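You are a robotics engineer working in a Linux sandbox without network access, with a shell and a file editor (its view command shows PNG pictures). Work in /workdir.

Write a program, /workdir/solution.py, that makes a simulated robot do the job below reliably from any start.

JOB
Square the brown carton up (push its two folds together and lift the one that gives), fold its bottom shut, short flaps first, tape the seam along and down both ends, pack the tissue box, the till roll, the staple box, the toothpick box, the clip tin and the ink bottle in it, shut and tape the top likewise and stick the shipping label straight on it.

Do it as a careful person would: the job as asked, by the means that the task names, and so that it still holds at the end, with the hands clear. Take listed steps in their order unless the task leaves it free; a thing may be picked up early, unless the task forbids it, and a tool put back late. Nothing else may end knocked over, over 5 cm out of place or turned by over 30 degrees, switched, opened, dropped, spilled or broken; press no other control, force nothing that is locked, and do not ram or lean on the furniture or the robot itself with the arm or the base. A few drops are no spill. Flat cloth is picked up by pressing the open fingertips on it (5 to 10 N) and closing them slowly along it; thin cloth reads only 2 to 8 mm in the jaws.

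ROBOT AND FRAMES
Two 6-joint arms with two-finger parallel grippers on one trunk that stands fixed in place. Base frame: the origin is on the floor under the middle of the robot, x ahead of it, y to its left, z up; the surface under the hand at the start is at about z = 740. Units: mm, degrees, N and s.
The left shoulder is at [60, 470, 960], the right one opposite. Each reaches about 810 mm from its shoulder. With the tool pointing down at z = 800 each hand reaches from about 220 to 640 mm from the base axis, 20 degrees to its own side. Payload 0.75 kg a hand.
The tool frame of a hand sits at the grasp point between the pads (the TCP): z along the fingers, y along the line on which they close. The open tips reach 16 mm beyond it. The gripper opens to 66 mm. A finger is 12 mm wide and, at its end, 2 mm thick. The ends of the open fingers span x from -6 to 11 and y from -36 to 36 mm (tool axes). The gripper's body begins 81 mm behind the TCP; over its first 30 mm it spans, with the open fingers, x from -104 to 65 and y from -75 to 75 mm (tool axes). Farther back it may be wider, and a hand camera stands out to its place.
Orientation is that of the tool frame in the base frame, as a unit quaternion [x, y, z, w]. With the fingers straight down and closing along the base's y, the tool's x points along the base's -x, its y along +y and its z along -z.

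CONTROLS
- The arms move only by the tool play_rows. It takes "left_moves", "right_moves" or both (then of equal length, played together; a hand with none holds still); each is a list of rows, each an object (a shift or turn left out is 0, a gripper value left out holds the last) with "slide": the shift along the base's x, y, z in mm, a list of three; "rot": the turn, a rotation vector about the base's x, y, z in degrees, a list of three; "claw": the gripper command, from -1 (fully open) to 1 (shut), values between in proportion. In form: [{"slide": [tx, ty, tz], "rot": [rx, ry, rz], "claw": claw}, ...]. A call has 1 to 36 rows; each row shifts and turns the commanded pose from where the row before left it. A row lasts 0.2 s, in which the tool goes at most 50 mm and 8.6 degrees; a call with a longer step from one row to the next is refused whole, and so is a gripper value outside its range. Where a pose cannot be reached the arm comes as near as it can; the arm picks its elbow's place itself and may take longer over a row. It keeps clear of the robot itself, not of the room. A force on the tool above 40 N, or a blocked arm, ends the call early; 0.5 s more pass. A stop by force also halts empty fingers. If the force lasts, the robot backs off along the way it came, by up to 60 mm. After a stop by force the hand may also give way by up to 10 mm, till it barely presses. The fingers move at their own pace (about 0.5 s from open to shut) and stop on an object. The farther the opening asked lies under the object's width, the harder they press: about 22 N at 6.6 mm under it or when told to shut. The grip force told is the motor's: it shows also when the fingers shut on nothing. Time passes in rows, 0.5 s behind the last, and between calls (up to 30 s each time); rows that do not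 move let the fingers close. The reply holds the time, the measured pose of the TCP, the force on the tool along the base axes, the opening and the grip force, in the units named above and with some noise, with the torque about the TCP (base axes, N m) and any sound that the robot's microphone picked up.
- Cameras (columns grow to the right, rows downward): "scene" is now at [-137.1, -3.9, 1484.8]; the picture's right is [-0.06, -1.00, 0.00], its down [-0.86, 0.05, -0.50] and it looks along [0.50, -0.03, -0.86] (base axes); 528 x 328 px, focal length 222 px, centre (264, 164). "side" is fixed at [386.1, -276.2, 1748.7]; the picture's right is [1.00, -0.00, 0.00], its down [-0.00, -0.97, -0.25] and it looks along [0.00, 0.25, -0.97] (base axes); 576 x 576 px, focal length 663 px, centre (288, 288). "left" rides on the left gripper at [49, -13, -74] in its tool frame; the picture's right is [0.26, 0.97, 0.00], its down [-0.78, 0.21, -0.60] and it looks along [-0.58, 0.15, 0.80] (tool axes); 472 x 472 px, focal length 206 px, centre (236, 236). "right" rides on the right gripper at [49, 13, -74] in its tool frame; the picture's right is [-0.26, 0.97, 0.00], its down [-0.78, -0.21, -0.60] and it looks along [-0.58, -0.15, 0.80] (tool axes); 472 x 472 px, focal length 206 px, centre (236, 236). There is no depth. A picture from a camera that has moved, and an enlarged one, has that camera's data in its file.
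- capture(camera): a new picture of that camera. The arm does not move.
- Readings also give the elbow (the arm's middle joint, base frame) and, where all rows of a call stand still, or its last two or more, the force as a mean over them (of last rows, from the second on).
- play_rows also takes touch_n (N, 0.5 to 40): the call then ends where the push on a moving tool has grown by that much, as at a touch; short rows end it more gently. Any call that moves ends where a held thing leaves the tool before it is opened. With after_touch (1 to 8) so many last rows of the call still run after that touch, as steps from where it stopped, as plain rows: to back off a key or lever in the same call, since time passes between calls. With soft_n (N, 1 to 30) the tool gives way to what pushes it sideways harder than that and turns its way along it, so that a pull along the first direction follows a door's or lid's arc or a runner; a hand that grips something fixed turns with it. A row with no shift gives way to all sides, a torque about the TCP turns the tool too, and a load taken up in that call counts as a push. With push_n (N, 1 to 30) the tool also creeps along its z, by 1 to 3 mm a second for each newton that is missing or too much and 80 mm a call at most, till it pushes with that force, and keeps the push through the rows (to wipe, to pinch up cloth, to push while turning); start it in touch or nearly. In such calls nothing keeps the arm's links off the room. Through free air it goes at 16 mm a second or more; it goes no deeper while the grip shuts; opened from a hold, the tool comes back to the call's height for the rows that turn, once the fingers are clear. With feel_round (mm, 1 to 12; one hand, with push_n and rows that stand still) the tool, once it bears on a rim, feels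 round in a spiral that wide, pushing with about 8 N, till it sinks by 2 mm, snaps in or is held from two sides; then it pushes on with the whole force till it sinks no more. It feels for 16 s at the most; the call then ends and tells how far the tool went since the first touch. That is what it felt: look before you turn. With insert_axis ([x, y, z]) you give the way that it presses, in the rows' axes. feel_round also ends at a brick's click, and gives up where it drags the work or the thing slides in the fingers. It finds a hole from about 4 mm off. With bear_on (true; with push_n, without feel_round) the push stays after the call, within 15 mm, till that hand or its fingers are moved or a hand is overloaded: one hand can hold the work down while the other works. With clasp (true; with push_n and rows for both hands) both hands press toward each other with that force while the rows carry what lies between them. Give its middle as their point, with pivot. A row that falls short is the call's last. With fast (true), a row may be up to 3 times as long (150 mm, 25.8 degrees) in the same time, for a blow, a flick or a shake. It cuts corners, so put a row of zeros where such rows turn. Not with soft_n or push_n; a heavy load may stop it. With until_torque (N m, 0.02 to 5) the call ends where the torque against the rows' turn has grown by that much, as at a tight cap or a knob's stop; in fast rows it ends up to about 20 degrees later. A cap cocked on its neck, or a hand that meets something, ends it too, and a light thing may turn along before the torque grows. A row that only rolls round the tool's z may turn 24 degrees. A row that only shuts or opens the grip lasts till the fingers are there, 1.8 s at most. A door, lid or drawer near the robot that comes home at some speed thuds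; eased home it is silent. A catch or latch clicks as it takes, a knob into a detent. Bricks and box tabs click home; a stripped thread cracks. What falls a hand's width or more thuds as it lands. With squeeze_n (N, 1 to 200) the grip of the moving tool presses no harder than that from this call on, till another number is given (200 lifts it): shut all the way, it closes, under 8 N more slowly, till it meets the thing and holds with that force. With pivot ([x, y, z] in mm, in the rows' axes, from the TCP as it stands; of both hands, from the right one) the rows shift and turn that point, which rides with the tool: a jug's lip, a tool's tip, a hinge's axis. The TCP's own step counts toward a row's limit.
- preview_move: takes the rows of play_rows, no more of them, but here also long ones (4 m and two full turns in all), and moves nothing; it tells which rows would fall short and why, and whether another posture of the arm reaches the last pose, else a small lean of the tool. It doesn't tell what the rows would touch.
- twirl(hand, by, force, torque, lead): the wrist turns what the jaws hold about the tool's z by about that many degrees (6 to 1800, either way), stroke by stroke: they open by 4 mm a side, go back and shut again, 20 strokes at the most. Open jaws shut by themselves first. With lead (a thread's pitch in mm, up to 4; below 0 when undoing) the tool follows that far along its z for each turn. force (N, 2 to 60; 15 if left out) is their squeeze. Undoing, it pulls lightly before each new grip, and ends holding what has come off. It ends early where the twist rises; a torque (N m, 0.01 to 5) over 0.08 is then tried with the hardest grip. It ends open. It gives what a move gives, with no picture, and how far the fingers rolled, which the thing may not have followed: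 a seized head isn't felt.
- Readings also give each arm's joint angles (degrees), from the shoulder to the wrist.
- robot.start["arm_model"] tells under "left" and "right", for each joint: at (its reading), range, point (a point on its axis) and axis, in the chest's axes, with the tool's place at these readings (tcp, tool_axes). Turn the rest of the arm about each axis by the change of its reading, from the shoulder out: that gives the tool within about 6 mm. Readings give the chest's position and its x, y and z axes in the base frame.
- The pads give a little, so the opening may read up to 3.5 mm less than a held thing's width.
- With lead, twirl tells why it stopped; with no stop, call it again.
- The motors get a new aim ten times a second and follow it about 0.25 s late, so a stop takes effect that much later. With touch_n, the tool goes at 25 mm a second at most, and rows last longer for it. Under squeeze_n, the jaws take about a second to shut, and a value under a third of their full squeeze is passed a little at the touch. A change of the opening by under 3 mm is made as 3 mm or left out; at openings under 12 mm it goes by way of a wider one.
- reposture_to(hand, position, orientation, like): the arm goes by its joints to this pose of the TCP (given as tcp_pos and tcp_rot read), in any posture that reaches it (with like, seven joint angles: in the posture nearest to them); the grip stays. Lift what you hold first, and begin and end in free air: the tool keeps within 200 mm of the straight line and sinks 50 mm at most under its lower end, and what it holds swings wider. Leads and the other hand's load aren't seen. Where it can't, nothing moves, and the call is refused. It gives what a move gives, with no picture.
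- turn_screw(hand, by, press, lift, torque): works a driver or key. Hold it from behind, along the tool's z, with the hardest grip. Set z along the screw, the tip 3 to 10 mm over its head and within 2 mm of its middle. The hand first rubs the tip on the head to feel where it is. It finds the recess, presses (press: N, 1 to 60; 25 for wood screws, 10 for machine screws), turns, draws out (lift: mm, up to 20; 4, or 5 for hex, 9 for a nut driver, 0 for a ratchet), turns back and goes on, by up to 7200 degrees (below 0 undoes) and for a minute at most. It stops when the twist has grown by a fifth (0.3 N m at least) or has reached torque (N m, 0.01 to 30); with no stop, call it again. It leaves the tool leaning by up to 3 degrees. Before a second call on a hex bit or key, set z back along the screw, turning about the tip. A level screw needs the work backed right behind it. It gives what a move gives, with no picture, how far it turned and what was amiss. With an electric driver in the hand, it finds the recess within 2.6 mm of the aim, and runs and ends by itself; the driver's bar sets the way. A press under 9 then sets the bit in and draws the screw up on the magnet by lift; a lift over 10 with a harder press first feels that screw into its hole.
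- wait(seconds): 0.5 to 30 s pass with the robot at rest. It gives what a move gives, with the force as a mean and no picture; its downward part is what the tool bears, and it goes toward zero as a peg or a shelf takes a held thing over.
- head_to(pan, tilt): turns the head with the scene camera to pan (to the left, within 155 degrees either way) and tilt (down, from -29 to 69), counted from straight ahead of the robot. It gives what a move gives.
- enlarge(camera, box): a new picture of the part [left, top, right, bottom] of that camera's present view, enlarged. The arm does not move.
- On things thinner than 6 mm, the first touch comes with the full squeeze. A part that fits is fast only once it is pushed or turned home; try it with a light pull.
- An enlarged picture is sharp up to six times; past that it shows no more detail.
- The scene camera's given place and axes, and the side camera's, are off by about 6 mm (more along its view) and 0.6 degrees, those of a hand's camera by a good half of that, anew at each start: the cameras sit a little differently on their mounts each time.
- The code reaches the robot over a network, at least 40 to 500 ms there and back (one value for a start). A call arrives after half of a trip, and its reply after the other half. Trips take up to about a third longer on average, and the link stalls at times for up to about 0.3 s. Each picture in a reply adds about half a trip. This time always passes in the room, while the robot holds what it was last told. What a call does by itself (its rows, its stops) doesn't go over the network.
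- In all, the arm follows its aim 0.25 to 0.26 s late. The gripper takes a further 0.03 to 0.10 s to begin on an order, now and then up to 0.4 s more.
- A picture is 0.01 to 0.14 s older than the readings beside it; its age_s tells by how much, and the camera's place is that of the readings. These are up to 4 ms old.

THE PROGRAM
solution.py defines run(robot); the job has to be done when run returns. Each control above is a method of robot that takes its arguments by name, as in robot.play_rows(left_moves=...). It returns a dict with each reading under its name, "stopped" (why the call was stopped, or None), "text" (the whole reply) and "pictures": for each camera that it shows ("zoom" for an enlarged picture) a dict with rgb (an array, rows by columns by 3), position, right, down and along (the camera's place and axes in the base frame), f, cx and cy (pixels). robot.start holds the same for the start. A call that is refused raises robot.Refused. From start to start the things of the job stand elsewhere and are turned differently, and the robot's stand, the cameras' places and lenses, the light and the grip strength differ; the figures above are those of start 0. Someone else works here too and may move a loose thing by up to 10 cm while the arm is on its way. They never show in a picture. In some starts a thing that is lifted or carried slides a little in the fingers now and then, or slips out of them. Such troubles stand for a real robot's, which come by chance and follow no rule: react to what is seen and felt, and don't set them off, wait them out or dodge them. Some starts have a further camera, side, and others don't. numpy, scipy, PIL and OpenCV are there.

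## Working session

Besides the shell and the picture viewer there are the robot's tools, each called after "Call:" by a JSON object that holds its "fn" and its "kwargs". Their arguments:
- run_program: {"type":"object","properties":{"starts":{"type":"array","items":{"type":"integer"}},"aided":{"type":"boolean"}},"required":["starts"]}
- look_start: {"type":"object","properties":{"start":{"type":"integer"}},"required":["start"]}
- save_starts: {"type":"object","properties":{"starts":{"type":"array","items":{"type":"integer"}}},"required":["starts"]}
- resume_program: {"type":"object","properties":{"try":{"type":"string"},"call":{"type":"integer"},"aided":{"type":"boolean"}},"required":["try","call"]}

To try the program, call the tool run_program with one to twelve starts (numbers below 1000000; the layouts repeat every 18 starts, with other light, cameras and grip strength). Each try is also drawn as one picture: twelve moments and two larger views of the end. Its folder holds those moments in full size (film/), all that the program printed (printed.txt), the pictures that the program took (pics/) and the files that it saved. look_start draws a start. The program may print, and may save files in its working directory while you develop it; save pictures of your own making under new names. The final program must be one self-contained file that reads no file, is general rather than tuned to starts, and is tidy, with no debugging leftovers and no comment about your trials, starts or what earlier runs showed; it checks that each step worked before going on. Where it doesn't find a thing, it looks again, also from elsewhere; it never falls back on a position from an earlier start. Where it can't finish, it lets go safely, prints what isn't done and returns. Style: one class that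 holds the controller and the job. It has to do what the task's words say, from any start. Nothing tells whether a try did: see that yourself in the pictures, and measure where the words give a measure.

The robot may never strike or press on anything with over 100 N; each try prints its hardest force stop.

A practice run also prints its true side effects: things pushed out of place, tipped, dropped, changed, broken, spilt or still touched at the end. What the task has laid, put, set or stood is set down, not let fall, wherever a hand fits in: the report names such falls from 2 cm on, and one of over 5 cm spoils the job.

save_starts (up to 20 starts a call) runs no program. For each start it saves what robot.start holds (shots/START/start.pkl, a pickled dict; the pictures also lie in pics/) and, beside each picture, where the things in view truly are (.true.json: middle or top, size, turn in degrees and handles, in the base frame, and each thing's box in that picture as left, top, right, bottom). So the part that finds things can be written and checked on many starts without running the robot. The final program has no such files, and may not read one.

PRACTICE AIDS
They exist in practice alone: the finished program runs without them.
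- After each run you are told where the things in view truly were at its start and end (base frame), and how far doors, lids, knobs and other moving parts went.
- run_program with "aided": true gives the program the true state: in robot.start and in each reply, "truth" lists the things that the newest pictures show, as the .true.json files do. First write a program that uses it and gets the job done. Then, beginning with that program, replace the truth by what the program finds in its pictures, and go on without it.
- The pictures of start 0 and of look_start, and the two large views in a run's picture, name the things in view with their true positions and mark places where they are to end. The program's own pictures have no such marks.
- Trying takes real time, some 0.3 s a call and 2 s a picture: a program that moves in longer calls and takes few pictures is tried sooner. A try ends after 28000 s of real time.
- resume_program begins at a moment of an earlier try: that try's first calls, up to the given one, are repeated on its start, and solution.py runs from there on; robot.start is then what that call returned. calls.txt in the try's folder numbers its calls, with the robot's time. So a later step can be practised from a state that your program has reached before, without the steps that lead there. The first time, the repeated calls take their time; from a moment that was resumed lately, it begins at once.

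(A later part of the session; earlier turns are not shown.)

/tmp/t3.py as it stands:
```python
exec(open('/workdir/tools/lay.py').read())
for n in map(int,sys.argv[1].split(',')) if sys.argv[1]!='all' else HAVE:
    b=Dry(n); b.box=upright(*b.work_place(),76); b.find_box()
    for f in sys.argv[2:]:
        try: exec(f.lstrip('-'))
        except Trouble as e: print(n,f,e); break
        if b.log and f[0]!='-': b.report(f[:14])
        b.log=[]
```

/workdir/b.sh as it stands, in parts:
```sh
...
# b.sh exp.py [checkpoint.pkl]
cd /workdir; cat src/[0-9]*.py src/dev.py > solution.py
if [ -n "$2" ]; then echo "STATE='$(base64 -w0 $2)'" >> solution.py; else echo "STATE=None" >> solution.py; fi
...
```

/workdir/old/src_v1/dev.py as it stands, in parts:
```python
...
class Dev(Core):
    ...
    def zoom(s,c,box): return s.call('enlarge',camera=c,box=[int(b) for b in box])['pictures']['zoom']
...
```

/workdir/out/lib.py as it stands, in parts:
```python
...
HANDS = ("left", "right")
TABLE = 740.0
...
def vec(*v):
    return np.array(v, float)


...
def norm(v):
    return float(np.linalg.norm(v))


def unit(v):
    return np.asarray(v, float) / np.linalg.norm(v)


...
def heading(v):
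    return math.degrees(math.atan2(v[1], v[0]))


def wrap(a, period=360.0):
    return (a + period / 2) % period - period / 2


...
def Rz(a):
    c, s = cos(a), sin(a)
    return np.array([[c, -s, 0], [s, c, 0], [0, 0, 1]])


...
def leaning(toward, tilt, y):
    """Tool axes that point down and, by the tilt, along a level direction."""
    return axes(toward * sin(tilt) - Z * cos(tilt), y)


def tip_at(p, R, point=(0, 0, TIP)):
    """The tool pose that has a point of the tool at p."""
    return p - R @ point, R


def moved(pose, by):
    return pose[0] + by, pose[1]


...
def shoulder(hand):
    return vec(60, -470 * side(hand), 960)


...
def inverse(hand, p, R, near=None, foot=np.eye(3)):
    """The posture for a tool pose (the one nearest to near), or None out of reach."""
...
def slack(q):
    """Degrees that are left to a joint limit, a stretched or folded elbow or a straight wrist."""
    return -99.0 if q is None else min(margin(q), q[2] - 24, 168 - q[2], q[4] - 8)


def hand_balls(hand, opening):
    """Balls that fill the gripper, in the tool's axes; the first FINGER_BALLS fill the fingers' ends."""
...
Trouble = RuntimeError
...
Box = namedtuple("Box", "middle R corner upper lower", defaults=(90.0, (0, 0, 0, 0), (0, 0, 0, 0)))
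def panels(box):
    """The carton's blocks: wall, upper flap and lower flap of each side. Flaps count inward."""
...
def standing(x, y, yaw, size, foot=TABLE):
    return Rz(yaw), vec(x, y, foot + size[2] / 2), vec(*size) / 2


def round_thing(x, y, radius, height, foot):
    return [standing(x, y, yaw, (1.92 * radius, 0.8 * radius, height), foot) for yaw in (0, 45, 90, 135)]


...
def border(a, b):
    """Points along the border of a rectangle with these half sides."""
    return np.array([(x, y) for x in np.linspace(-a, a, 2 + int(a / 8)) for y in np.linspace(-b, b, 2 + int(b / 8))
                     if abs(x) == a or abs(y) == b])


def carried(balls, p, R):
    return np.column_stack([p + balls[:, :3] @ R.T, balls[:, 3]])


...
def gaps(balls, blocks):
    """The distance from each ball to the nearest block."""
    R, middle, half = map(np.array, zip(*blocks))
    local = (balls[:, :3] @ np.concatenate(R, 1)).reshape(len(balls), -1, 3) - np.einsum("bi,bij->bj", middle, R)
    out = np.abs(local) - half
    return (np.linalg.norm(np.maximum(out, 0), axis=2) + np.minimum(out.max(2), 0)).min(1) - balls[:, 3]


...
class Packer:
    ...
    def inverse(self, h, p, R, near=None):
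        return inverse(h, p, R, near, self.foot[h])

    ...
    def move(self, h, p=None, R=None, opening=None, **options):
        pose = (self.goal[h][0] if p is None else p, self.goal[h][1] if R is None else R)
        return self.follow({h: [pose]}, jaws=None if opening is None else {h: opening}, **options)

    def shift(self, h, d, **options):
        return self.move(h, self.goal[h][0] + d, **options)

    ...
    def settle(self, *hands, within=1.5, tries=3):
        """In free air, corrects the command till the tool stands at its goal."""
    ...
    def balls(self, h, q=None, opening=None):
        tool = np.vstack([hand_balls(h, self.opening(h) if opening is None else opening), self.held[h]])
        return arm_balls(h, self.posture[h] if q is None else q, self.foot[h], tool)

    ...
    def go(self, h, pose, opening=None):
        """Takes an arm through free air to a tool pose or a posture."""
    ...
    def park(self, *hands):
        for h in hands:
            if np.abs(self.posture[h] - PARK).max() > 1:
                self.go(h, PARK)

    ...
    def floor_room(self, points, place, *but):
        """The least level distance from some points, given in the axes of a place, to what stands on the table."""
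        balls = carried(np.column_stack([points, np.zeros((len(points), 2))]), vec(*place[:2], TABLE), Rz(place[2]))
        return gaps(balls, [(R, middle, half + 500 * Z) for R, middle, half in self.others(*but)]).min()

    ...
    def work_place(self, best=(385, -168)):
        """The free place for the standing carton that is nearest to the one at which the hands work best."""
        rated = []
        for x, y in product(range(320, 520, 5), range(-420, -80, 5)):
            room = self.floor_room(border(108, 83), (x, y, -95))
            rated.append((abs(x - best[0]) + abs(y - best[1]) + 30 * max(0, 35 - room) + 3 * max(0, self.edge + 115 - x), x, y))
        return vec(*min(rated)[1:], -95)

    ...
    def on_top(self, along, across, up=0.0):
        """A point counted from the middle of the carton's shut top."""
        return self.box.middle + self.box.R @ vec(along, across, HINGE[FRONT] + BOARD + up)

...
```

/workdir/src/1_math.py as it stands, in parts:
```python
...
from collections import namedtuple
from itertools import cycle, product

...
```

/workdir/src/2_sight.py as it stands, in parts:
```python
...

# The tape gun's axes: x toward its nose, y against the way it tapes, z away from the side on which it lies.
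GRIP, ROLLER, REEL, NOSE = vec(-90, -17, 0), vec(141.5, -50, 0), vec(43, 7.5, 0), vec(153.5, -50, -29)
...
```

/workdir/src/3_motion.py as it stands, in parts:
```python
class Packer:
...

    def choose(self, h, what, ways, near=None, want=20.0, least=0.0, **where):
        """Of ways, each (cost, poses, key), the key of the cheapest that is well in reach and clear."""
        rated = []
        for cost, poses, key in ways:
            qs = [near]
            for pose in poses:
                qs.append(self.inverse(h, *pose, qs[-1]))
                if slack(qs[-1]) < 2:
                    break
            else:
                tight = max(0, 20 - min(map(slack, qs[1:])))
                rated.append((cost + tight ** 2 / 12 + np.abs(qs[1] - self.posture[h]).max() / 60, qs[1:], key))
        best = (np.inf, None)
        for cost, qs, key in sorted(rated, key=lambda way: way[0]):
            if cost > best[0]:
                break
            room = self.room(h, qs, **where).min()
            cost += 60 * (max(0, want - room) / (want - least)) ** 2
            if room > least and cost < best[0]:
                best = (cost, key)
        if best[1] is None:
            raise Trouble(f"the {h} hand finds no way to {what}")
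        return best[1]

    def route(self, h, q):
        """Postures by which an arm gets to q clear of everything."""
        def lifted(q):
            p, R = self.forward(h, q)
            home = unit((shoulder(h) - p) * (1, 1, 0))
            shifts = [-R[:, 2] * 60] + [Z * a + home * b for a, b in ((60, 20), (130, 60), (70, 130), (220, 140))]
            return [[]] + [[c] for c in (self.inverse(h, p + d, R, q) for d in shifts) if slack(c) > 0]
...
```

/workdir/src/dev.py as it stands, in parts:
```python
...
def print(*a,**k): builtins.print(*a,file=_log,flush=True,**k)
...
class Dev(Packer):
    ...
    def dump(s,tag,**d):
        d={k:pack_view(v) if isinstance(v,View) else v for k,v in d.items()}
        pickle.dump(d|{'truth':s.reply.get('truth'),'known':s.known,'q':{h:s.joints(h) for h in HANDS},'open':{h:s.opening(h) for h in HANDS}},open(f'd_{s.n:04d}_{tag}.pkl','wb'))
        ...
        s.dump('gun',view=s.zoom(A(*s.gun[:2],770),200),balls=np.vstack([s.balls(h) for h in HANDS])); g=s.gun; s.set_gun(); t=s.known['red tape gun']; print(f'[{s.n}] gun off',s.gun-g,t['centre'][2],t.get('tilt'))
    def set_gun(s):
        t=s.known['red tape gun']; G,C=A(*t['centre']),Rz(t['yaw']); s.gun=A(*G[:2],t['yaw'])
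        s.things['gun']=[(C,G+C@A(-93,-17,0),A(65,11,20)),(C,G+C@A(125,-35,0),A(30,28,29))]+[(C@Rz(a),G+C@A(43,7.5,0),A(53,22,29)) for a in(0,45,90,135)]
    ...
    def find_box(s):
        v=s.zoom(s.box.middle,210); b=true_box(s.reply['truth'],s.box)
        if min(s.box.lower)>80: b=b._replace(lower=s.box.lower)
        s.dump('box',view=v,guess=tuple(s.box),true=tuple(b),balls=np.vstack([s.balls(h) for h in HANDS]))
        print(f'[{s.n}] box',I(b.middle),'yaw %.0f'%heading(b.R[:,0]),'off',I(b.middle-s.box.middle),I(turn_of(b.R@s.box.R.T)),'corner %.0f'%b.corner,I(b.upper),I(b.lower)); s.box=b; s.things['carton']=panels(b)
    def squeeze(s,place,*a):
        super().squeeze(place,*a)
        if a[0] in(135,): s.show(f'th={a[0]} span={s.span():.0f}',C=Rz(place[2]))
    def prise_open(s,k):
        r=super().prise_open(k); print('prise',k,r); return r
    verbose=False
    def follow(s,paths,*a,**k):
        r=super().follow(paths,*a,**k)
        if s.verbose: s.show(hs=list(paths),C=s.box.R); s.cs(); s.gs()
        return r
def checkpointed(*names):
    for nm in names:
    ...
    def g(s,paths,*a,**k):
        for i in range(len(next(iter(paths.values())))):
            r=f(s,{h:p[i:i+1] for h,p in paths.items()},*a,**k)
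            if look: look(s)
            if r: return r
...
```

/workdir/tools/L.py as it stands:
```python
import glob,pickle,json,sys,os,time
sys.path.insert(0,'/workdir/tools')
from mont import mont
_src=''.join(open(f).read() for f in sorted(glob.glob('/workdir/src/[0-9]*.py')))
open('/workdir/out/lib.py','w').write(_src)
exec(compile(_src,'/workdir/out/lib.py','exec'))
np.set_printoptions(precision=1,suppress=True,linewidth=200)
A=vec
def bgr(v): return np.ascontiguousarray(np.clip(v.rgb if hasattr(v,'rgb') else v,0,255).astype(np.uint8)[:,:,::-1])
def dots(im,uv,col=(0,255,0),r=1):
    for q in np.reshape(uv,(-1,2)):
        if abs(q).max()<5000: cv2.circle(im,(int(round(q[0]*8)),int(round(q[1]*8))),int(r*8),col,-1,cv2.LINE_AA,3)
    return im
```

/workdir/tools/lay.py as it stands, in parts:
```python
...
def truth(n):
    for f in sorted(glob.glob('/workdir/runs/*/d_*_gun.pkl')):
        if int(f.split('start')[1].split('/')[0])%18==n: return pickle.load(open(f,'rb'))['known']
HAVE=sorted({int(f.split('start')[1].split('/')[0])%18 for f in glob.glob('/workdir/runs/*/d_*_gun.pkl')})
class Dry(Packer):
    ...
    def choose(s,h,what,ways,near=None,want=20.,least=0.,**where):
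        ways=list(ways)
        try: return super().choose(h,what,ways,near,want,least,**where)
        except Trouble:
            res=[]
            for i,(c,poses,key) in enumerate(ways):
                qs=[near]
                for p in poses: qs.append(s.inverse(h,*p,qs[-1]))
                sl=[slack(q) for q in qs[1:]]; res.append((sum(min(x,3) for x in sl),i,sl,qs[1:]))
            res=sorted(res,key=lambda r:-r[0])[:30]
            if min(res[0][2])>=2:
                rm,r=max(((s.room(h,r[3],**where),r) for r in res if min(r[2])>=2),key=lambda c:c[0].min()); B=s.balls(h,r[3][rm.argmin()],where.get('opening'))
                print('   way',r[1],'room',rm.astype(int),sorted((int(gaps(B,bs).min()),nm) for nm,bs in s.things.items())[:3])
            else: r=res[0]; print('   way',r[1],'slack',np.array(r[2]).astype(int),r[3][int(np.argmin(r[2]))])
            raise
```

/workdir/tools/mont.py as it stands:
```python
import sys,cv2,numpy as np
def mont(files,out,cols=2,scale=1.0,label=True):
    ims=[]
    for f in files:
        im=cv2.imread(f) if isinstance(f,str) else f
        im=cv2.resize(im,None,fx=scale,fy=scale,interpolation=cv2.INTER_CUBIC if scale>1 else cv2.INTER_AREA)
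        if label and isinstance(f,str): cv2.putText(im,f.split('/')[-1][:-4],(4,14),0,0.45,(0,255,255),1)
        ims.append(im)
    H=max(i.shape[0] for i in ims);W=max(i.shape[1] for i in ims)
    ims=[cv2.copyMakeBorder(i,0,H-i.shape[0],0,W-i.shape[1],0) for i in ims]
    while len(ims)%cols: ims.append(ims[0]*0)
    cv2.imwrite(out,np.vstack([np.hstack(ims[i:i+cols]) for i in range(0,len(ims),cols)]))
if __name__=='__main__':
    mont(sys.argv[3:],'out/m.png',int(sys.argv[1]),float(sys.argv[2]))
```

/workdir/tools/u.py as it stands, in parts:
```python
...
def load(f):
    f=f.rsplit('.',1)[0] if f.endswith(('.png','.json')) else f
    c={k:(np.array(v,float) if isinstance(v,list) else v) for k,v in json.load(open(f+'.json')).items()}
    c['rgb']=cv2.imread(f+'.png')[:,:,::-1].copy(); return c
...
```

```bash
cd /workdir
cat > /tmp/a.py <<'E'
exec(open('/workdir/tools/L.py').read())
box=Box(A(0,0,792.25),np.eye(3),90,(-33,0,0,0),(90,)*4); P=[p for i,p in enumerate(panels(box)) if i%3<2]
S={'tissue':(70,46,40),'tooth':(60,34,30),'staple':(64,38,26),'tin':(48,48,28),'roll':(45,45,57),'ink':(32,32,63)}
foot={'tissue':747.5,'tooth':747.5,'staple':787.5,'tin':777.5,'roll':744,'ink':744}
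def blocks(n,u,v): return round_thing(u,v,S[n][0]/2,S[n][2],foot[n]) if S[n][0]==S[n][1] else [standing(u,v,0,S[n],foot[n])]
L={'tissue':[-58,-4,0,-20],'tooth':[62,-4,180,-20],'staple':[-58,-4,0,-20],'tin':[62,-4,180,-20],'roll':[0,-46,-90,20],'ink':[0,48,90,25]}
def clear(n,L,par=None):
    u,v,yaw,t=par or L[n]; w=18 if n=='ink' else S[n][1]; d=11 if n=='ink' else 16
    p,R=tip_at(A(u,v,foot[n]+S[n][2]-d),Rz(yaw)@leaning(X,t,Y)); B=carried(hand_balls('right',w+10),p,R)
    oth=[b for m in L if m!=n and (n,m) not in(('tissue','staple'),('tooth','tin')) for b in blocks(m,*L[m][:2])]
    return min(gaps(B+(0,0,z,0),P).min() for z in range(0,150,10)),gaps(B,oth).min()
for n in L:
    u,v=L[n][:2]; r=sorted(((min(c),yaw,t,np.round(c)) for yaw in((0,180) if n in('tissue','tooth','staple') else range(0,360,30)) for t in range(-30,46,5) for c in [clear(n,L,(u,v,yaw,t))]),key=lambda r:-r[0])
    print(n,[x[1:] for x in r[:4]])
E
python3 /tmp/a.py | sed 's/array//g'
```

```text
tissue [(0, -15, ([8., 8.])), (0, -20, ([3., 4.])), (0, -10, ([ 0., 12.])), (180, 25, ([-2., -0.]))]
tooth [(180, -15, ([6., 8.])), (180, -20, ([5., 3.])), (180, -25, ([-1., -2.])), (180, -10, ([-4., 11.]))]
staple [(180, 25, ([ 8., 10.])), (180, 30, ([8., 9.])), (180, 35, ([8., 9.])), (180, 40, ([8., 8.]))]
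tin [(0, 30, ([ 8., 12.])), (0, 25, ([ 8., 16.])), (0, 35, ([8., 8.])), (180, -20, ([ 7., 17.]))]
roll [(300, 25, ([12., 10.])), (300, 20, ([ 8., 11.])), (300, 30, ([9., 6.])), (300, 15, ([ 4., 10.]))]
ink [(240, -20, ([10., 22.])), (60, 30, ([ 9., 15.])), (120, 30, ([ 9., 12.])), (120, 25, ([ 7., 11.]))]
```

```bash
cd /workdir && cat > /tmp/b.py <<'E'
exec(open('/workdir/tools/L.py').read())
box=Box(A(0,0,792.25),np.eye(3),90,(-33,0,0,0),(90,)*4); P=[p for i,p in enumerate(panels(box)) if i%3<2]
S={'tissue':(70,46,40),'tooth':(60,34,30),'staple':(64,38,26),'tin':(48,48,28),'roll':(45,45,57),'ink':(32,32,63)}
mode=int(sys.argv[1]); rng=np.random.default_rng(mode)
on=[{'staple':'tissue','tin':'tooth'},{'tin':'tissue','staple':'tooth'}][mode]
foot={n:747.5+(S[on[n]][2] if n in on else 0)-3.5*(n in('roll','ink')) for n in S}
def blocks(n,u,v,yaw,t): return round_thing(u,v,S[n][0]/2,S[n][2],foot[n]) if S[n][0]==S[n][1] else [standing(u,v,yaw,S[n],foot[n])]
def rim(n,u,v,yaw,t):
    z=foot[n]+10
    if S[n][0]==S[n][1]: b=np.array([Rz(a)[:2,0]*S[n][0]/2 for a in range(0,360,20)])
    else: b=border(S[n][0]/2,S[n][1]/2)
    return carried(np.column_stack([b,np.zeros((len(b),2))]),A(u,v,z),Rz(yaw))
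L={'tissue':A(-58,-4,0,-15),'tooth':A(62,-4,180,-15),'staple':A(-58,-4,180,25),'tin':A(62,-4,0,25),'ink':A(0,48,240,-20),'roll':A(0,-46,300,25)}
if mode: L['staple'],L['tin']=L['tin'],L['staple']
N=list(L)
def clear(n,L):
    u,v,yaw,t=L[n]; w=18 if n=='ink' else S[n][1]; d=11 if n=='ink' else 16
    p,R=tip_at(A(u,v,foot[n]+S[n][2]-d),Rz(yaw)@leaning(X,t,Y)); B=carried(hand_balls('right',w+8),p,R); r=rim(n,*L[n])
    oth=[b for m in N[:N.index(n)] if m!=on.get(n) for b in blocks(m,*L[m])]
    o=[gaps(np.vstack([B+(0,0,z,0) for z in range(0,150,25)]),P).min(),gaps(r,P).min()+2]
    o+=[gaps(B,oth).min(),gaps(r,oth).min()] if oth else [99,99]
    if n in on: o.append(16-norm(L[n][:2]-L[on[n]][:2])*1.5)
    return np.array(o)
def score(L): return sum(np.exp(-clear(n,L)/2.5).sum()*(1+abs(L[n][3])/50) for n in N)
s=score(L); t0=time.time()
while time.time()-t0<100:
    M={n:v.copy() for n,v in L.items()}; n=N[rng.integers(6)]; d=rng.normal(0,(3,3,8,3))*rng.choice([.3,1,3,12])*(rng.random(4)<.6); M[n]+=d; M[n][3]=np.clip(M[n][3],-25,30)
    for m in on:
        if on[m]==n: M[m][:2]+=d[:2]
    if abs(M[n][0])>90 or abs(M[n][1])>65: continue
    c=score(M)
    if c<s: s,L=c,M
for n in N: print(mode,n,np.round(L[n]),np.round(clear(n,L)))
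E
python3 /tmp/b.py 0 > /tmp/o0 & python3 /tmp/b.py 1; wait; cat /tmp/o0
```

```text
1 tissue [-61.  -6.  -1. -17.] [10. 11. 99. 99.]
1 tooth [ 58.  -4. 179. -14.] [ 7. 18. 52. 54.]
1 staple [58. -4.  5. 27.] [12. 15. 49. 50. 16.]
1 tin [-61.  -5. 173.  23.] [14. 22. 51. 63. 16.]
1 ink [ -2.  39. 240. -16.] [14. 27. 15. 17.]
1 roll [ 11. -49. 254.  16.] [11. 11. 10. 11.]
0 tissue [-50.  11. -37. -11.] [13. 15. 99. 99.]
0 tooth [ 61.  -5. 178. -15.] [ 7. 16. 45. 40.]
0 staple [-50.  11. 140.  23.] [21. 20. 57. 49. 16.]
0 tin [61. -4.  5. 27.] [12. 22. 24. 47. 16.]
0 ink [ 11.  40. 240. -16.] [14. 27. 17. 17.]
0 roll [ -3. -44. 298.  22.] [13. 16. 12. 14.]
```

```bash
cd /workdir && python3 - <<'E'
s=open('src/2_sight.py').read()
s=s.replace('''# The tape gun's axes:''','''# Goods, in the order of packing: size, width and depth of the grip, and the berth in the carton, which is a place
# (x, y, yaw, height of the foot) and the tool's tilt.
Good = namedtuple("Good", "size width depth berth tilt")
GOODS = {"tissue box": Good((70, 46, 40), 46, 17, (-61, -6, 0, 0), -17),
         "toothpick box": Good((60, 34, 30), 34, 15, (58, -4, 180, 0), -14),
         "staple box": Good((64, 38, 26), 38, 15, (58, -4, 5, 30), 27),
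         "clip tin": Good((48, 48, 28), 48, 16, (-61, -5, 173, 40), 23),
         "ink bottle": Good((32, 32, 63), 18, 12, (-2, 41, 240, -3), -16),
         "till roll": Good((45, 45, 57), 45, 18, (6, -49, 260, -2), 16)}


def is_round(name):
    return GOODS[name].size[0] == GOODS[name].size[1]


def good_blocks(name, x, y, yaw, foot):
    size = GOODS[name].size
    return round_thing(x, y, size[0] / 2, size[2], foot) if is_round(name) else [standing(x, y, yaw, size, foot)]


def good_balls(name, x, y, yaw, foot):
    a, b, c = GOODS[name].size
    r = min(b, c) / 2
    return carried(np.array([(i * (a / 2 - r), j * (b / 2 - r), r, r + 2) for i in (-1, 1) for j in (-1, 1)]),
                   vec(x, y, foot), Rz(yaw))


def taking(name, x, y, yaw, foot, tilt):
    """The tool pose that has one of the goods between the fingertips."""
    return tip_at(vec(x, y, foot + GOODS[name].size[2] - GOODS[name].depth), Rz(yaw) @ leaning(X, tilt, Y))


# The tape gun's axes:''')
open('src/2_sight.py','w').write(s)
s=open('src/dev.py').read()
s=s.replace('''    def set_gun(s):''','''    def find_good(s,n):
        s.__dict__.setdefault('goods',{}); t=s.known[n]; g=s.goods.get(n,A(*t['centre'][:2],t['yaw'],748))
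        s.dump('good',view=s.zoom(A(*g[:2],770),130),name=n,guess=g,balls=np.vstack([s.balls(h) for h in HANDS])); t=s.known[n]
        s.goods[n]=A(*t['centre'][:2],t['yaw'],t['foot_top_z'][0]); s.things[n]=good_blocks(n,*s.goods[n]); print(f'[{s.n}]',n,s.goods[n],'off',(s.goods[n]-g)[:2],'tilt',t['tilt'],'' if t in s.reply['truth'] else 'HIDDEN')
    def set_gun(s):''')
s=s.replace('''    verbose=False
''','''    verbose=False
    def grip(s,h,o,**k):
        r=super().grip(h,o,**k)
        if o==0: print(f'[{s.n}] grip',h,r,s.last[h+'_gripper_force'])
        return r
''')
open('src/dev.py','w').write(s)
E
cat >> src/8_pack.py <<'E'

    def grasps(self, name, place):
        """The same place of a thing with each yaw at which the jaws can take it."""
        return [place + (0, 0, spin, 0) for spin in range(0, 360, 30 if is_round(name) else 180)]

    def carry(self, h, name, ends, tilts, rise):
        """Takes one of the goods to one of some places, each (cost, place); tells whether it got there."""
        good, jaws = GOODS[name], min(66, GOODS[name].width + 18)
        shape = self.things.pop(name)
        ways = []
        for start, (cost, end), tilt in product(self.grasps(name, self.goods[name]), ends, tilts):
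            take, put = taking(name, *start, tilt), taking(name, *end, tilt)
            ways.append((cost + abs(tilt) / 5, [take, moved(take, 85 * Z), moved(put, rise), put], (start, end, take, put)))
        start, end, take, put = self.choose(h, "the " + name, ways, want=12, opening=good.width + 10, touching=("table", "goods board"))
        self.things[name] = shape
        self.go(h, moved(take, 60 * Z), jaws)
        self.move(h, *moved(take, 26 * Z), step=15)
        self.settle(h)
        self.move(h, *take, step=9)
        self.settle(h, within=2.5)
        arrived = abs(self.grip(h, 0, squeeze_n=10) + 1 - good.width) < 5
        if arrived:
            del self.things[name]
            self.held[h] = carried(good_balls(name, *start), -take[0] @ take[1], take[1].T)
            self.move(h, *moved(take, 85 * Z), step=15)
            self.go(h, moved(put, rise))
            self.settle(h, within=3)
            self.move(h, *moved(put, 22 * Z), step=15)
            self.settle(h)
            self.move(h, *put, step=6)
            self.goods[name], self.things[name], self.held[h] = end, good_blocks(name, *end), np.zeros((0, 4))
        self.grip(h, good.width + 9 if arrived else jaws, squeeze_n=200)
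        self.shift(h, rise if arrived else 60 * Z, step=15)
        return arrived

    def pass_on(self, name):
        """The left hand sets one of the goods down beside the carton, where the right hand reaches it."""
        ends = []
        for along, across, yaw in product((-195, -215), range(-90, 61, 30), range(-105, 255, 30)):
            spot = vec(*self.on_top(along, across)[:2], yaw, TABLE)
            if spot[0] > self.edge + 70 and self.floor_room([(0, 0)], spot, name) > 45 and abs(wrap(yaw + 60, 180)) < 50:
                if slack(self.inverse("right", vec(*spot[:2], 860), leaning(-unit((spot[:3] - shoulder("right")) * (1, 1, 0)), 5, Y))) > 0:
                    ends.append((abs(across + 40) / 15, spot))
        return self.carry("left", name, ends, (-30, -15, 0, 15, 30, 42), 70 * Z)

    def stow(self, name):
        along, across, yaw, foot = GOODS[name].berth
        berth = vec(*self.on_top(along, across)[:2], heading(self.box.R[:, 0]) + yaw, TABLE + 7.5 + foot)
        return self.carry("right", name, [(0, berth)], [GOODS[name].tilt], self.box.R @ (0, -8, 200 - foot))

    def pack(self):
        for name in GOODS:
            self.find_good(name)
            self.pass_on(name)
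            self.park("left")
            self.find_good(name)
            self.find_box()
            self.stow(name)
            self.park("right")
E
cat >> tools/lay.py <<'E'
    def find_good(s,n):
        s.__dict__.setdefault('goods',{}); t=s.known[n]; s.goods.setdefault(n,A(*t['centre'][:2],t['yaw'],748)); s.width=GOODS[n].width
    width=2
    def grip(s,h,o,**k): super().grip(h,o); return max(o,s.width)
    def find_grasp(s): pass
    def find_gun(s): pass
    def packing(s): s.box=Box(A(*s.work_place((420,-400))[:2],792.25),Rz(-95),90,(-33,0,0,0),(90,)*4); s.find_box()
E
time python3 /tmp/t3.py all "-b.packing()" 'b.pack();b.note=b.box.middle' | sed 's/q2max [0-9]*//g; s/b.pack[^ ]*//' | cut -c1-190
```

```text
   way 0 room [-3 12 66  9] [(-3, 'carton'), (22, 'table'), (55, 'goods board')]
0  the right hand finds no way to the tissue box
   way 0 room [-3 12 66  9] [(-3, 'carton'), (22, 'table'), (81, 'goods board')]
1  the right hand finds no way to the tissue box
   way 1 room [-3 12 66  9] [(-3, 'carton'), (22, 'table'), (77, 'goods board')]
2  the right hand finds no way to the tissue boxTraceback (most recent call last):
  File "<string>", line 46, in choose
  File "/workdir/out/lib.py", line 727, in choose
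    raise Trouble(f"the {h} hand finds no way to {what}")
RuntimeError: the left hand finds no way to the tissue box

During handling of the above exception, another exception occurred:

Traceback (most recent call last):
  File "/tmp/t3.py", line 5, in <module>
    try: exec(f.lstrip('-'))
         ~~~~^^^^^^^^^^^^^^^
  File "<string>", line 1, in <module>
  File "/workdir/out/lib.py", line 1365, in pack
    self.pass_on(name)
    ~~~~~~~~~~~~^^^^^^
  File "/workdir/out/lib.py", line 1355, in pass_on
    return self.carry("left", name, ends, (-30, -15, 0, 15, 30, 42), 70 * Z)
           ~~~~~~~~~~^^^^^^^^^^^^^^^^^^^^^^^^^^^^^^^^^^^^^^^^^^^^^^^^^^^^^^^
  File "/workdir/out/lib.py", line 1325, in carry
    start, end, take, put = self.choose(h, "the " + name, ways, want=12, opening=good.width + 10, touching=("table", "goods board"))
                            ~~~~~~~~~~~^^^^^^^^^^^^^^^^^^^^^^^^^^^^^^^^^^^^^^^^^^^^^^^^^^^^^^^^^^^^^^^^^^^^^^^^^^^^^^^^^^^^^^^^^^^^^
  File "<string>", line 54, in choose
IndexError: list index out of range

real	0m7.202s
user	0m7.110s
sys	0m0.126s
```

```bash
cd /workdir && python3 - <<'E'
s=open('src/8_pack.py').read()
a=s.index('        ends = []\n        for along, across, yaw'); b=s.index('    def stow')
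s=s[:a]+'''        good, spots = GOODS[name], []
        for along, across in product(range(-170, -261, -15), range(-150, 61, 30)):
            x, y, _ = self.on_top(along, across)
            if x > self.edge + 60 and self.floor_room([(0, 0)], (x, y, 0), name) > good.size[0] / 2 + 15:
                for yaw in range(0, 360, 20):
                    qs = [self.inverse("right", *taking(name, x, y, yaw, TABLE + up, good.tilt)) for up in (0, 85)]
                    if min(map(slack, qs)) > 4:
                        room = self.room("right", qs, 66, ("table", name)).min()
                        spots.append((max(0, 25 - room) ** 2 / 5 + max(0, 20 - slack(qs[0])), vec(x, y, yaw, TABLE)))
        if is_round(name):
            spots = {tuple(spot[:2]): (cost, spot) for cost, spot in sorted(spots, key=lambda c: -c[0])}.values()
        ends = [(cost, end) for cost, spot in spots if cost < 80 for end in self.grasps(name, spot)]
        return self.carry("left", name, ends, (-25, -12, 0, 15, 30, 42), 70 * Z)

'''+s[b:]
a=s.index('        shape = self.things.pop(name)'); b=s.index('        self.things[name] = shape')
s=s[:a]+'''        shape, ways = self.things.pop(name), []
        where = dict(want=12, opening=good.width + 10, touching=("table", "goods board"))
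        for tilt in tilts:
            puts = [(cost, [moved(put, rise), put], (cost, end, put)) for cost, end in ends for put in [taking(name, *end, tilt)]]
            with suppress(Trouble):
                cost, end, put = self.choose(h, "a place for the " + name, puts, **where)
                for start in self.grasps(name, self.goods[name]):
                    take = taking(name, *start, tilt)
                    ways.append((cost + abs(tilt) / 5, [take, moved(take, 85 * Z), moved(put, rise), put], (start, end, take, put)))
        start, end, take, put = self.choose(h, "the " + name, ways, **where)
'''+s[b:]
open('src/8_pack.py','w').write(s)
s=open('src/1_math.py').read()
s=s.replace("from itertools","from contextlib import suppress\nfrom itertools")
open('src/1_math.py','w').write(s)
s=open('tools/lay.py').read()
s=s.replace("            res=[]\n","            if not ways or 'a place' in what: raise\n            res=[]\n")
open('tools/lay.py','w').write(s)
E
time python3 /tmp/t3.py all "-b.packing()" 'b.pack();b.note=b.box.middle' | sed 's/q2max [0-9]*//g; s/b.pack[^ ]*//' | cut -c1-190
```

```text
   way 1 slack [ 22  29 -59 -72] [  34.    31.8  101.7   21.8   37.6 -247.4]
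0  the right hand finds no way to the tissue box
   way 1 slack [ 26  36 -55 -46] [  36.2   15.3   90.8  -21.5   90.7 -230.8]
1  the right hand finds no way to the staple box
2  | l sl 15@899/1030 [66 55 51 0 73 46]  cl -2 table | r sl 9@445/1030 [ 64 61 50 -15 91 147]  cl -42 tissue arms 371@383 [ 420.  -320.   792.2]
   way 1 slack [  0 -99  40  31] None
3  the right hand finds no way to the tissue box
   way 1 slack [ 20  27 -60 -72] [  32.9   33.5   98.3   21.3   39.5 -247.6]
4  the right hand finds no way to the tissue box
5  | l sl 7@387/1075 [ 49 63 50 -46 47 77]  cl -2 table | r sl 18@1034/1075 [ 13 23 114 9 57 -157]  cl -42 tissue arms 314@727 [ 420.  -365.   792.2]
6  | l sl 14@365/983 [62 56 56 0 68 22]  cl -2 table | r sl 16@420/983 [ 70 54 65 -27 73 121]  cl -42 tissue arms 378@662 [ 420.  -265.   792.2]
   way 11 slack [ -3   3 -47 -43] [ 68.4  42.1  79.4 128.7 -39.9 -96.3]
7  the left hand finds no way to the toothpick box
8  | l sl 19@369/987 [61 51 66 0 63 61]  cl -2 table | r sl 19@736/987 [ 67 51 59 -16 75 -68]  cl -42 tissue arms 358@743 [ 420.  -270.   792.2]
   way 0 room [-9  8 66  9] [(-9, 'carton'), (22, 'table'), (109, 'goods board')]
9  the right hand finds no way to the tissue box
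   way 0 room [-9  8 66  9] [(-9, 'carton'), (22, 'table'), (40, 'goods board')]
10  the right hand finds no way to the tissue box
   way 7 room [ 0 53 69 35] [(0, 'shipping label'), (15, 'ink bottle'), (18, 'label feeder')]
11  the left hand finds no way to the tissue box
   way 0 slack [-99 -99  18  19] None
13  the left hand finds no way to the tissue box
16  | l sl 10@444/1119 [ 65 60 54 -19 40 37]  cl -2 table | r sl 20@1078/1119 [ 16 24 112 10 58 -155]  cl -42 tissue arms 351@601 [ 420.  -345.   792.2]
real	0m58.978s
user	0m59.917s
sys	0m0.620s
```

```bash
cd /workdir && cat > /tmp/a.py <<'E'
exec(open('/workdir/tools/lay.py').read())
for n in range(18):
    K={}
    for f in glob.glob(f'/workdir/shots/{n}/pics/*.true.json'):
        d=json.load(open(f)); d=d if isinstance(d,list) else [v for v in d.values() if isinstance(v,list)][0]
        for t in d: K[t['name']]=t
    miss=[m for m in list(GOODS)+['red tape gun','tape gun board','goods board','label feeder','shipping label','brown carton inside'] if m not in K]
    if n in HAVE: K=truth(n); miss=''
    o=''
    for g in list(GOODS)+['shipping label']:
        if g in K:
            d=A(*K[g]['centre'])-shoulder('left'); r=norm(d[:2])
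            if r>560: o+=f" {g[:5]} {r:.0f}/{wrap(K[g]['yaw']-heading(d),180):.0f}/R{norm((A(*K[g]['centre'])-shoulder('right'))[:2]):.0f}"
    print(n,o,miss)
E
python3 /tmp/a.py
```

```text
0  tooth 589/-62/R716 
1  
2  shipp 579/-52/R747 
3  shipp 561/-68/R846 
4  tooth 616/-48/R768 
5  tissu 600/47/R664 tooth 580/30/R846 stapl 670/41/R732 clip  621/-54/R787 
6  shipp 578/-55/R791 
7  tooth 632/-70/R697 till  605/11/R789 
8  shipp 643/-80/R803 
9  tissu 587/40/R800 tooth 590/22/R979 stapl 665/35/R872 clip  623/-61/R923 
10  till  567/-40/R689 shipp 596/-53/R825 
11  tissu 640/57/R768 tooth 587/40/R929 stapl 698/50/R856 clip  640/-44/R891 ink b 576/-37/R806 
12  till  573/-34/R631 shipp 592/-48/R767 ['red tape gun', 'tape gun board', 'label feeder']
13  tissu 705/-84/R835 stapl 700/88/R926 clip  623/-2/R904 ink b 627/7/R809 shipp 651/17/R700 
14  ['red tape gun', 'tape gun board']
15  ['red tape gun', 'tape gun board', 'label feeder']
16  tissu 576/-73/R802 
17  shipp 574/-54/R789 ['red tape gun', 'tape gun board', 'goods board', 'label feeder']
```

```bash
cd /workdir && sed -i "s/^N=list(L)/N=['ink','roll','tooth','tissue','tin','staple']; L.update(tissue=A(-61,-6,0,-17),tooth=A(58,-4,180,-14),staple=A(58,-4,5,27),tin=A(-61,-5,173,23),roll=A(4,-52,270,18)); rng=np.random.default_rng(int(sys.argv[2]))/; s/-t0<100/-t0<70/" /tmp/b.py; (python3 /tmp/b.py 1 5 > /tmp/o0 &) ; python3 - <<'E'
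s=open('src/3_motion.py').read()
s=s.replace('''    def choose(self, h, what, ways, near=None, want=20.0, least=0.0, **where):
        """Of ways, each (cost, poses, key), the key of the cheapest that is well in reach and clear."""''','''    def rate(self, h, ways, want=20.0, least=0.0, **where):
        """Of ways, each (cost, poses, key), the whole cost and the key of the cheapest that is in reach and clear."""''').replace("qs = [near]","qs = [None]")
s=s.replace('''        if best[1] is None:
            raise Trouble(f"the {h} hand finds no way to {what}")
        return best[1]
''','''        return best

    def choose(self, h, what, ways, **how):
        cost, key = self.rate(h, ways, **how)
        if cost == np.inf:
            raise Trouble(f"the {h} hand finds no way to {what}")
        return key
''')
open('src/3_motion.py','w').write(s)
s=open('src/8_pack.py').read()
a=s.index('        for tilt in tilts:'); b=s.index('        self.go(h, moved(take, 60')
s=s[:a]+'''        for tilt in tilts:
            takes = [(cost, [take, moved(take, 85 * Z)], (place, take))
                     for cost, place in self.grasps(name, self.goods[name], slew) for take in [taking(name, *place, tilt)]]
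            puts = [(cost, [moved(put, rise), put], (place, put)) for cost, place in ends for put in [taking(name, *place, tilt)]]
            (a, take), (b, put) = self.rate(h, takes, **where), self.rate(h, puts, **where)
            ways.append((a + b + abs(tilt) / 5, take, put))
        self.things[name] = shape
        cost, *way = min(ways, key=lambda way: way[0])
        if cost == np.inf:
            raise Trouble(f"the {h} hand finds no way to carry the {name}")
        (start, take), (end, put) = way
'''+s[b:]
s=s.replace('''    def grasps(self, name, place):
        """The same place of a thing with each yaw at which the jaws can take it."""
        return [place + (0, 0, spin, 0) for spin in range(0, 360, 30 if is_round(name) else 180)]''','''    def grasps(self, name, place, slew=0):
        """A thing's place with each yaw at which the jaws can take it, or slew it round a little, and the cost of that."""
        if is_round(name):
            return [(0, place + (0, 0, spin, 0)) for spin in range(0, 360, 20)]
        return [(abs(off) * 2, place + (0, 0, spin + off, 0)) for spin in (0, 180) for off in {-slew, 0, slew}]''')
s=s.replace("ends, tilts, rise):","ends, tilts, rise, slew=0):").replace("for end in self.grasps","for _, end in self.grasps").replace("42), 70 * Z)","42), 70 * Z, 14)")
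open('src/8_pack.py','w').write(s)
s=open('tools/lay.py').read()
s=s.replace("super().choose(h,what,ways,near,want,least,**where)","super().choose(h,what,ways,want=want,least=least,**where)")
open('tools/lay.py','w').write(s)
E
python3 /tmp/b.py 1 7; sleep 3; cat /tmp/o0
```

```text
1 ink [ 0. 47. 72. 30.] [14. 19. 99. 99.]
1 roll [ -4. -50. 280.  20.] [18. 10. 38. 59.]
1 tooth [ 60.  -5. 177. -15.] [ 7. 16.  9. 23.]
1 tissue [-60.  -3.  -6. -16.] [10.  9.  9.  9.]
1 tin [-61.  -3. 169.  23.] [14. 23. 20. 27. 16.]
1 staple [60. -6.  3. 27.] [12. 14. 13. 19. 14.]
1 ink [ -0.  49. 241. -20.] [10. 17. 99. 99.]
1 roll [ -2. -50. 260.  19.] [18. 10. 41. 61.]
1 tooth [ 61.  -3. 180. -15.] [ 7. 16.  9. 23.]
1 tissue [-54.  -6. -29.  -7.] [11. 12. 10. 10.]
1 tin [-54.  -6. 173.  21.] [14. 29. 20. 22. 16.]
1 staple [60. -4.  5. 27.] [12. 13. 14. 18. 14.]
```

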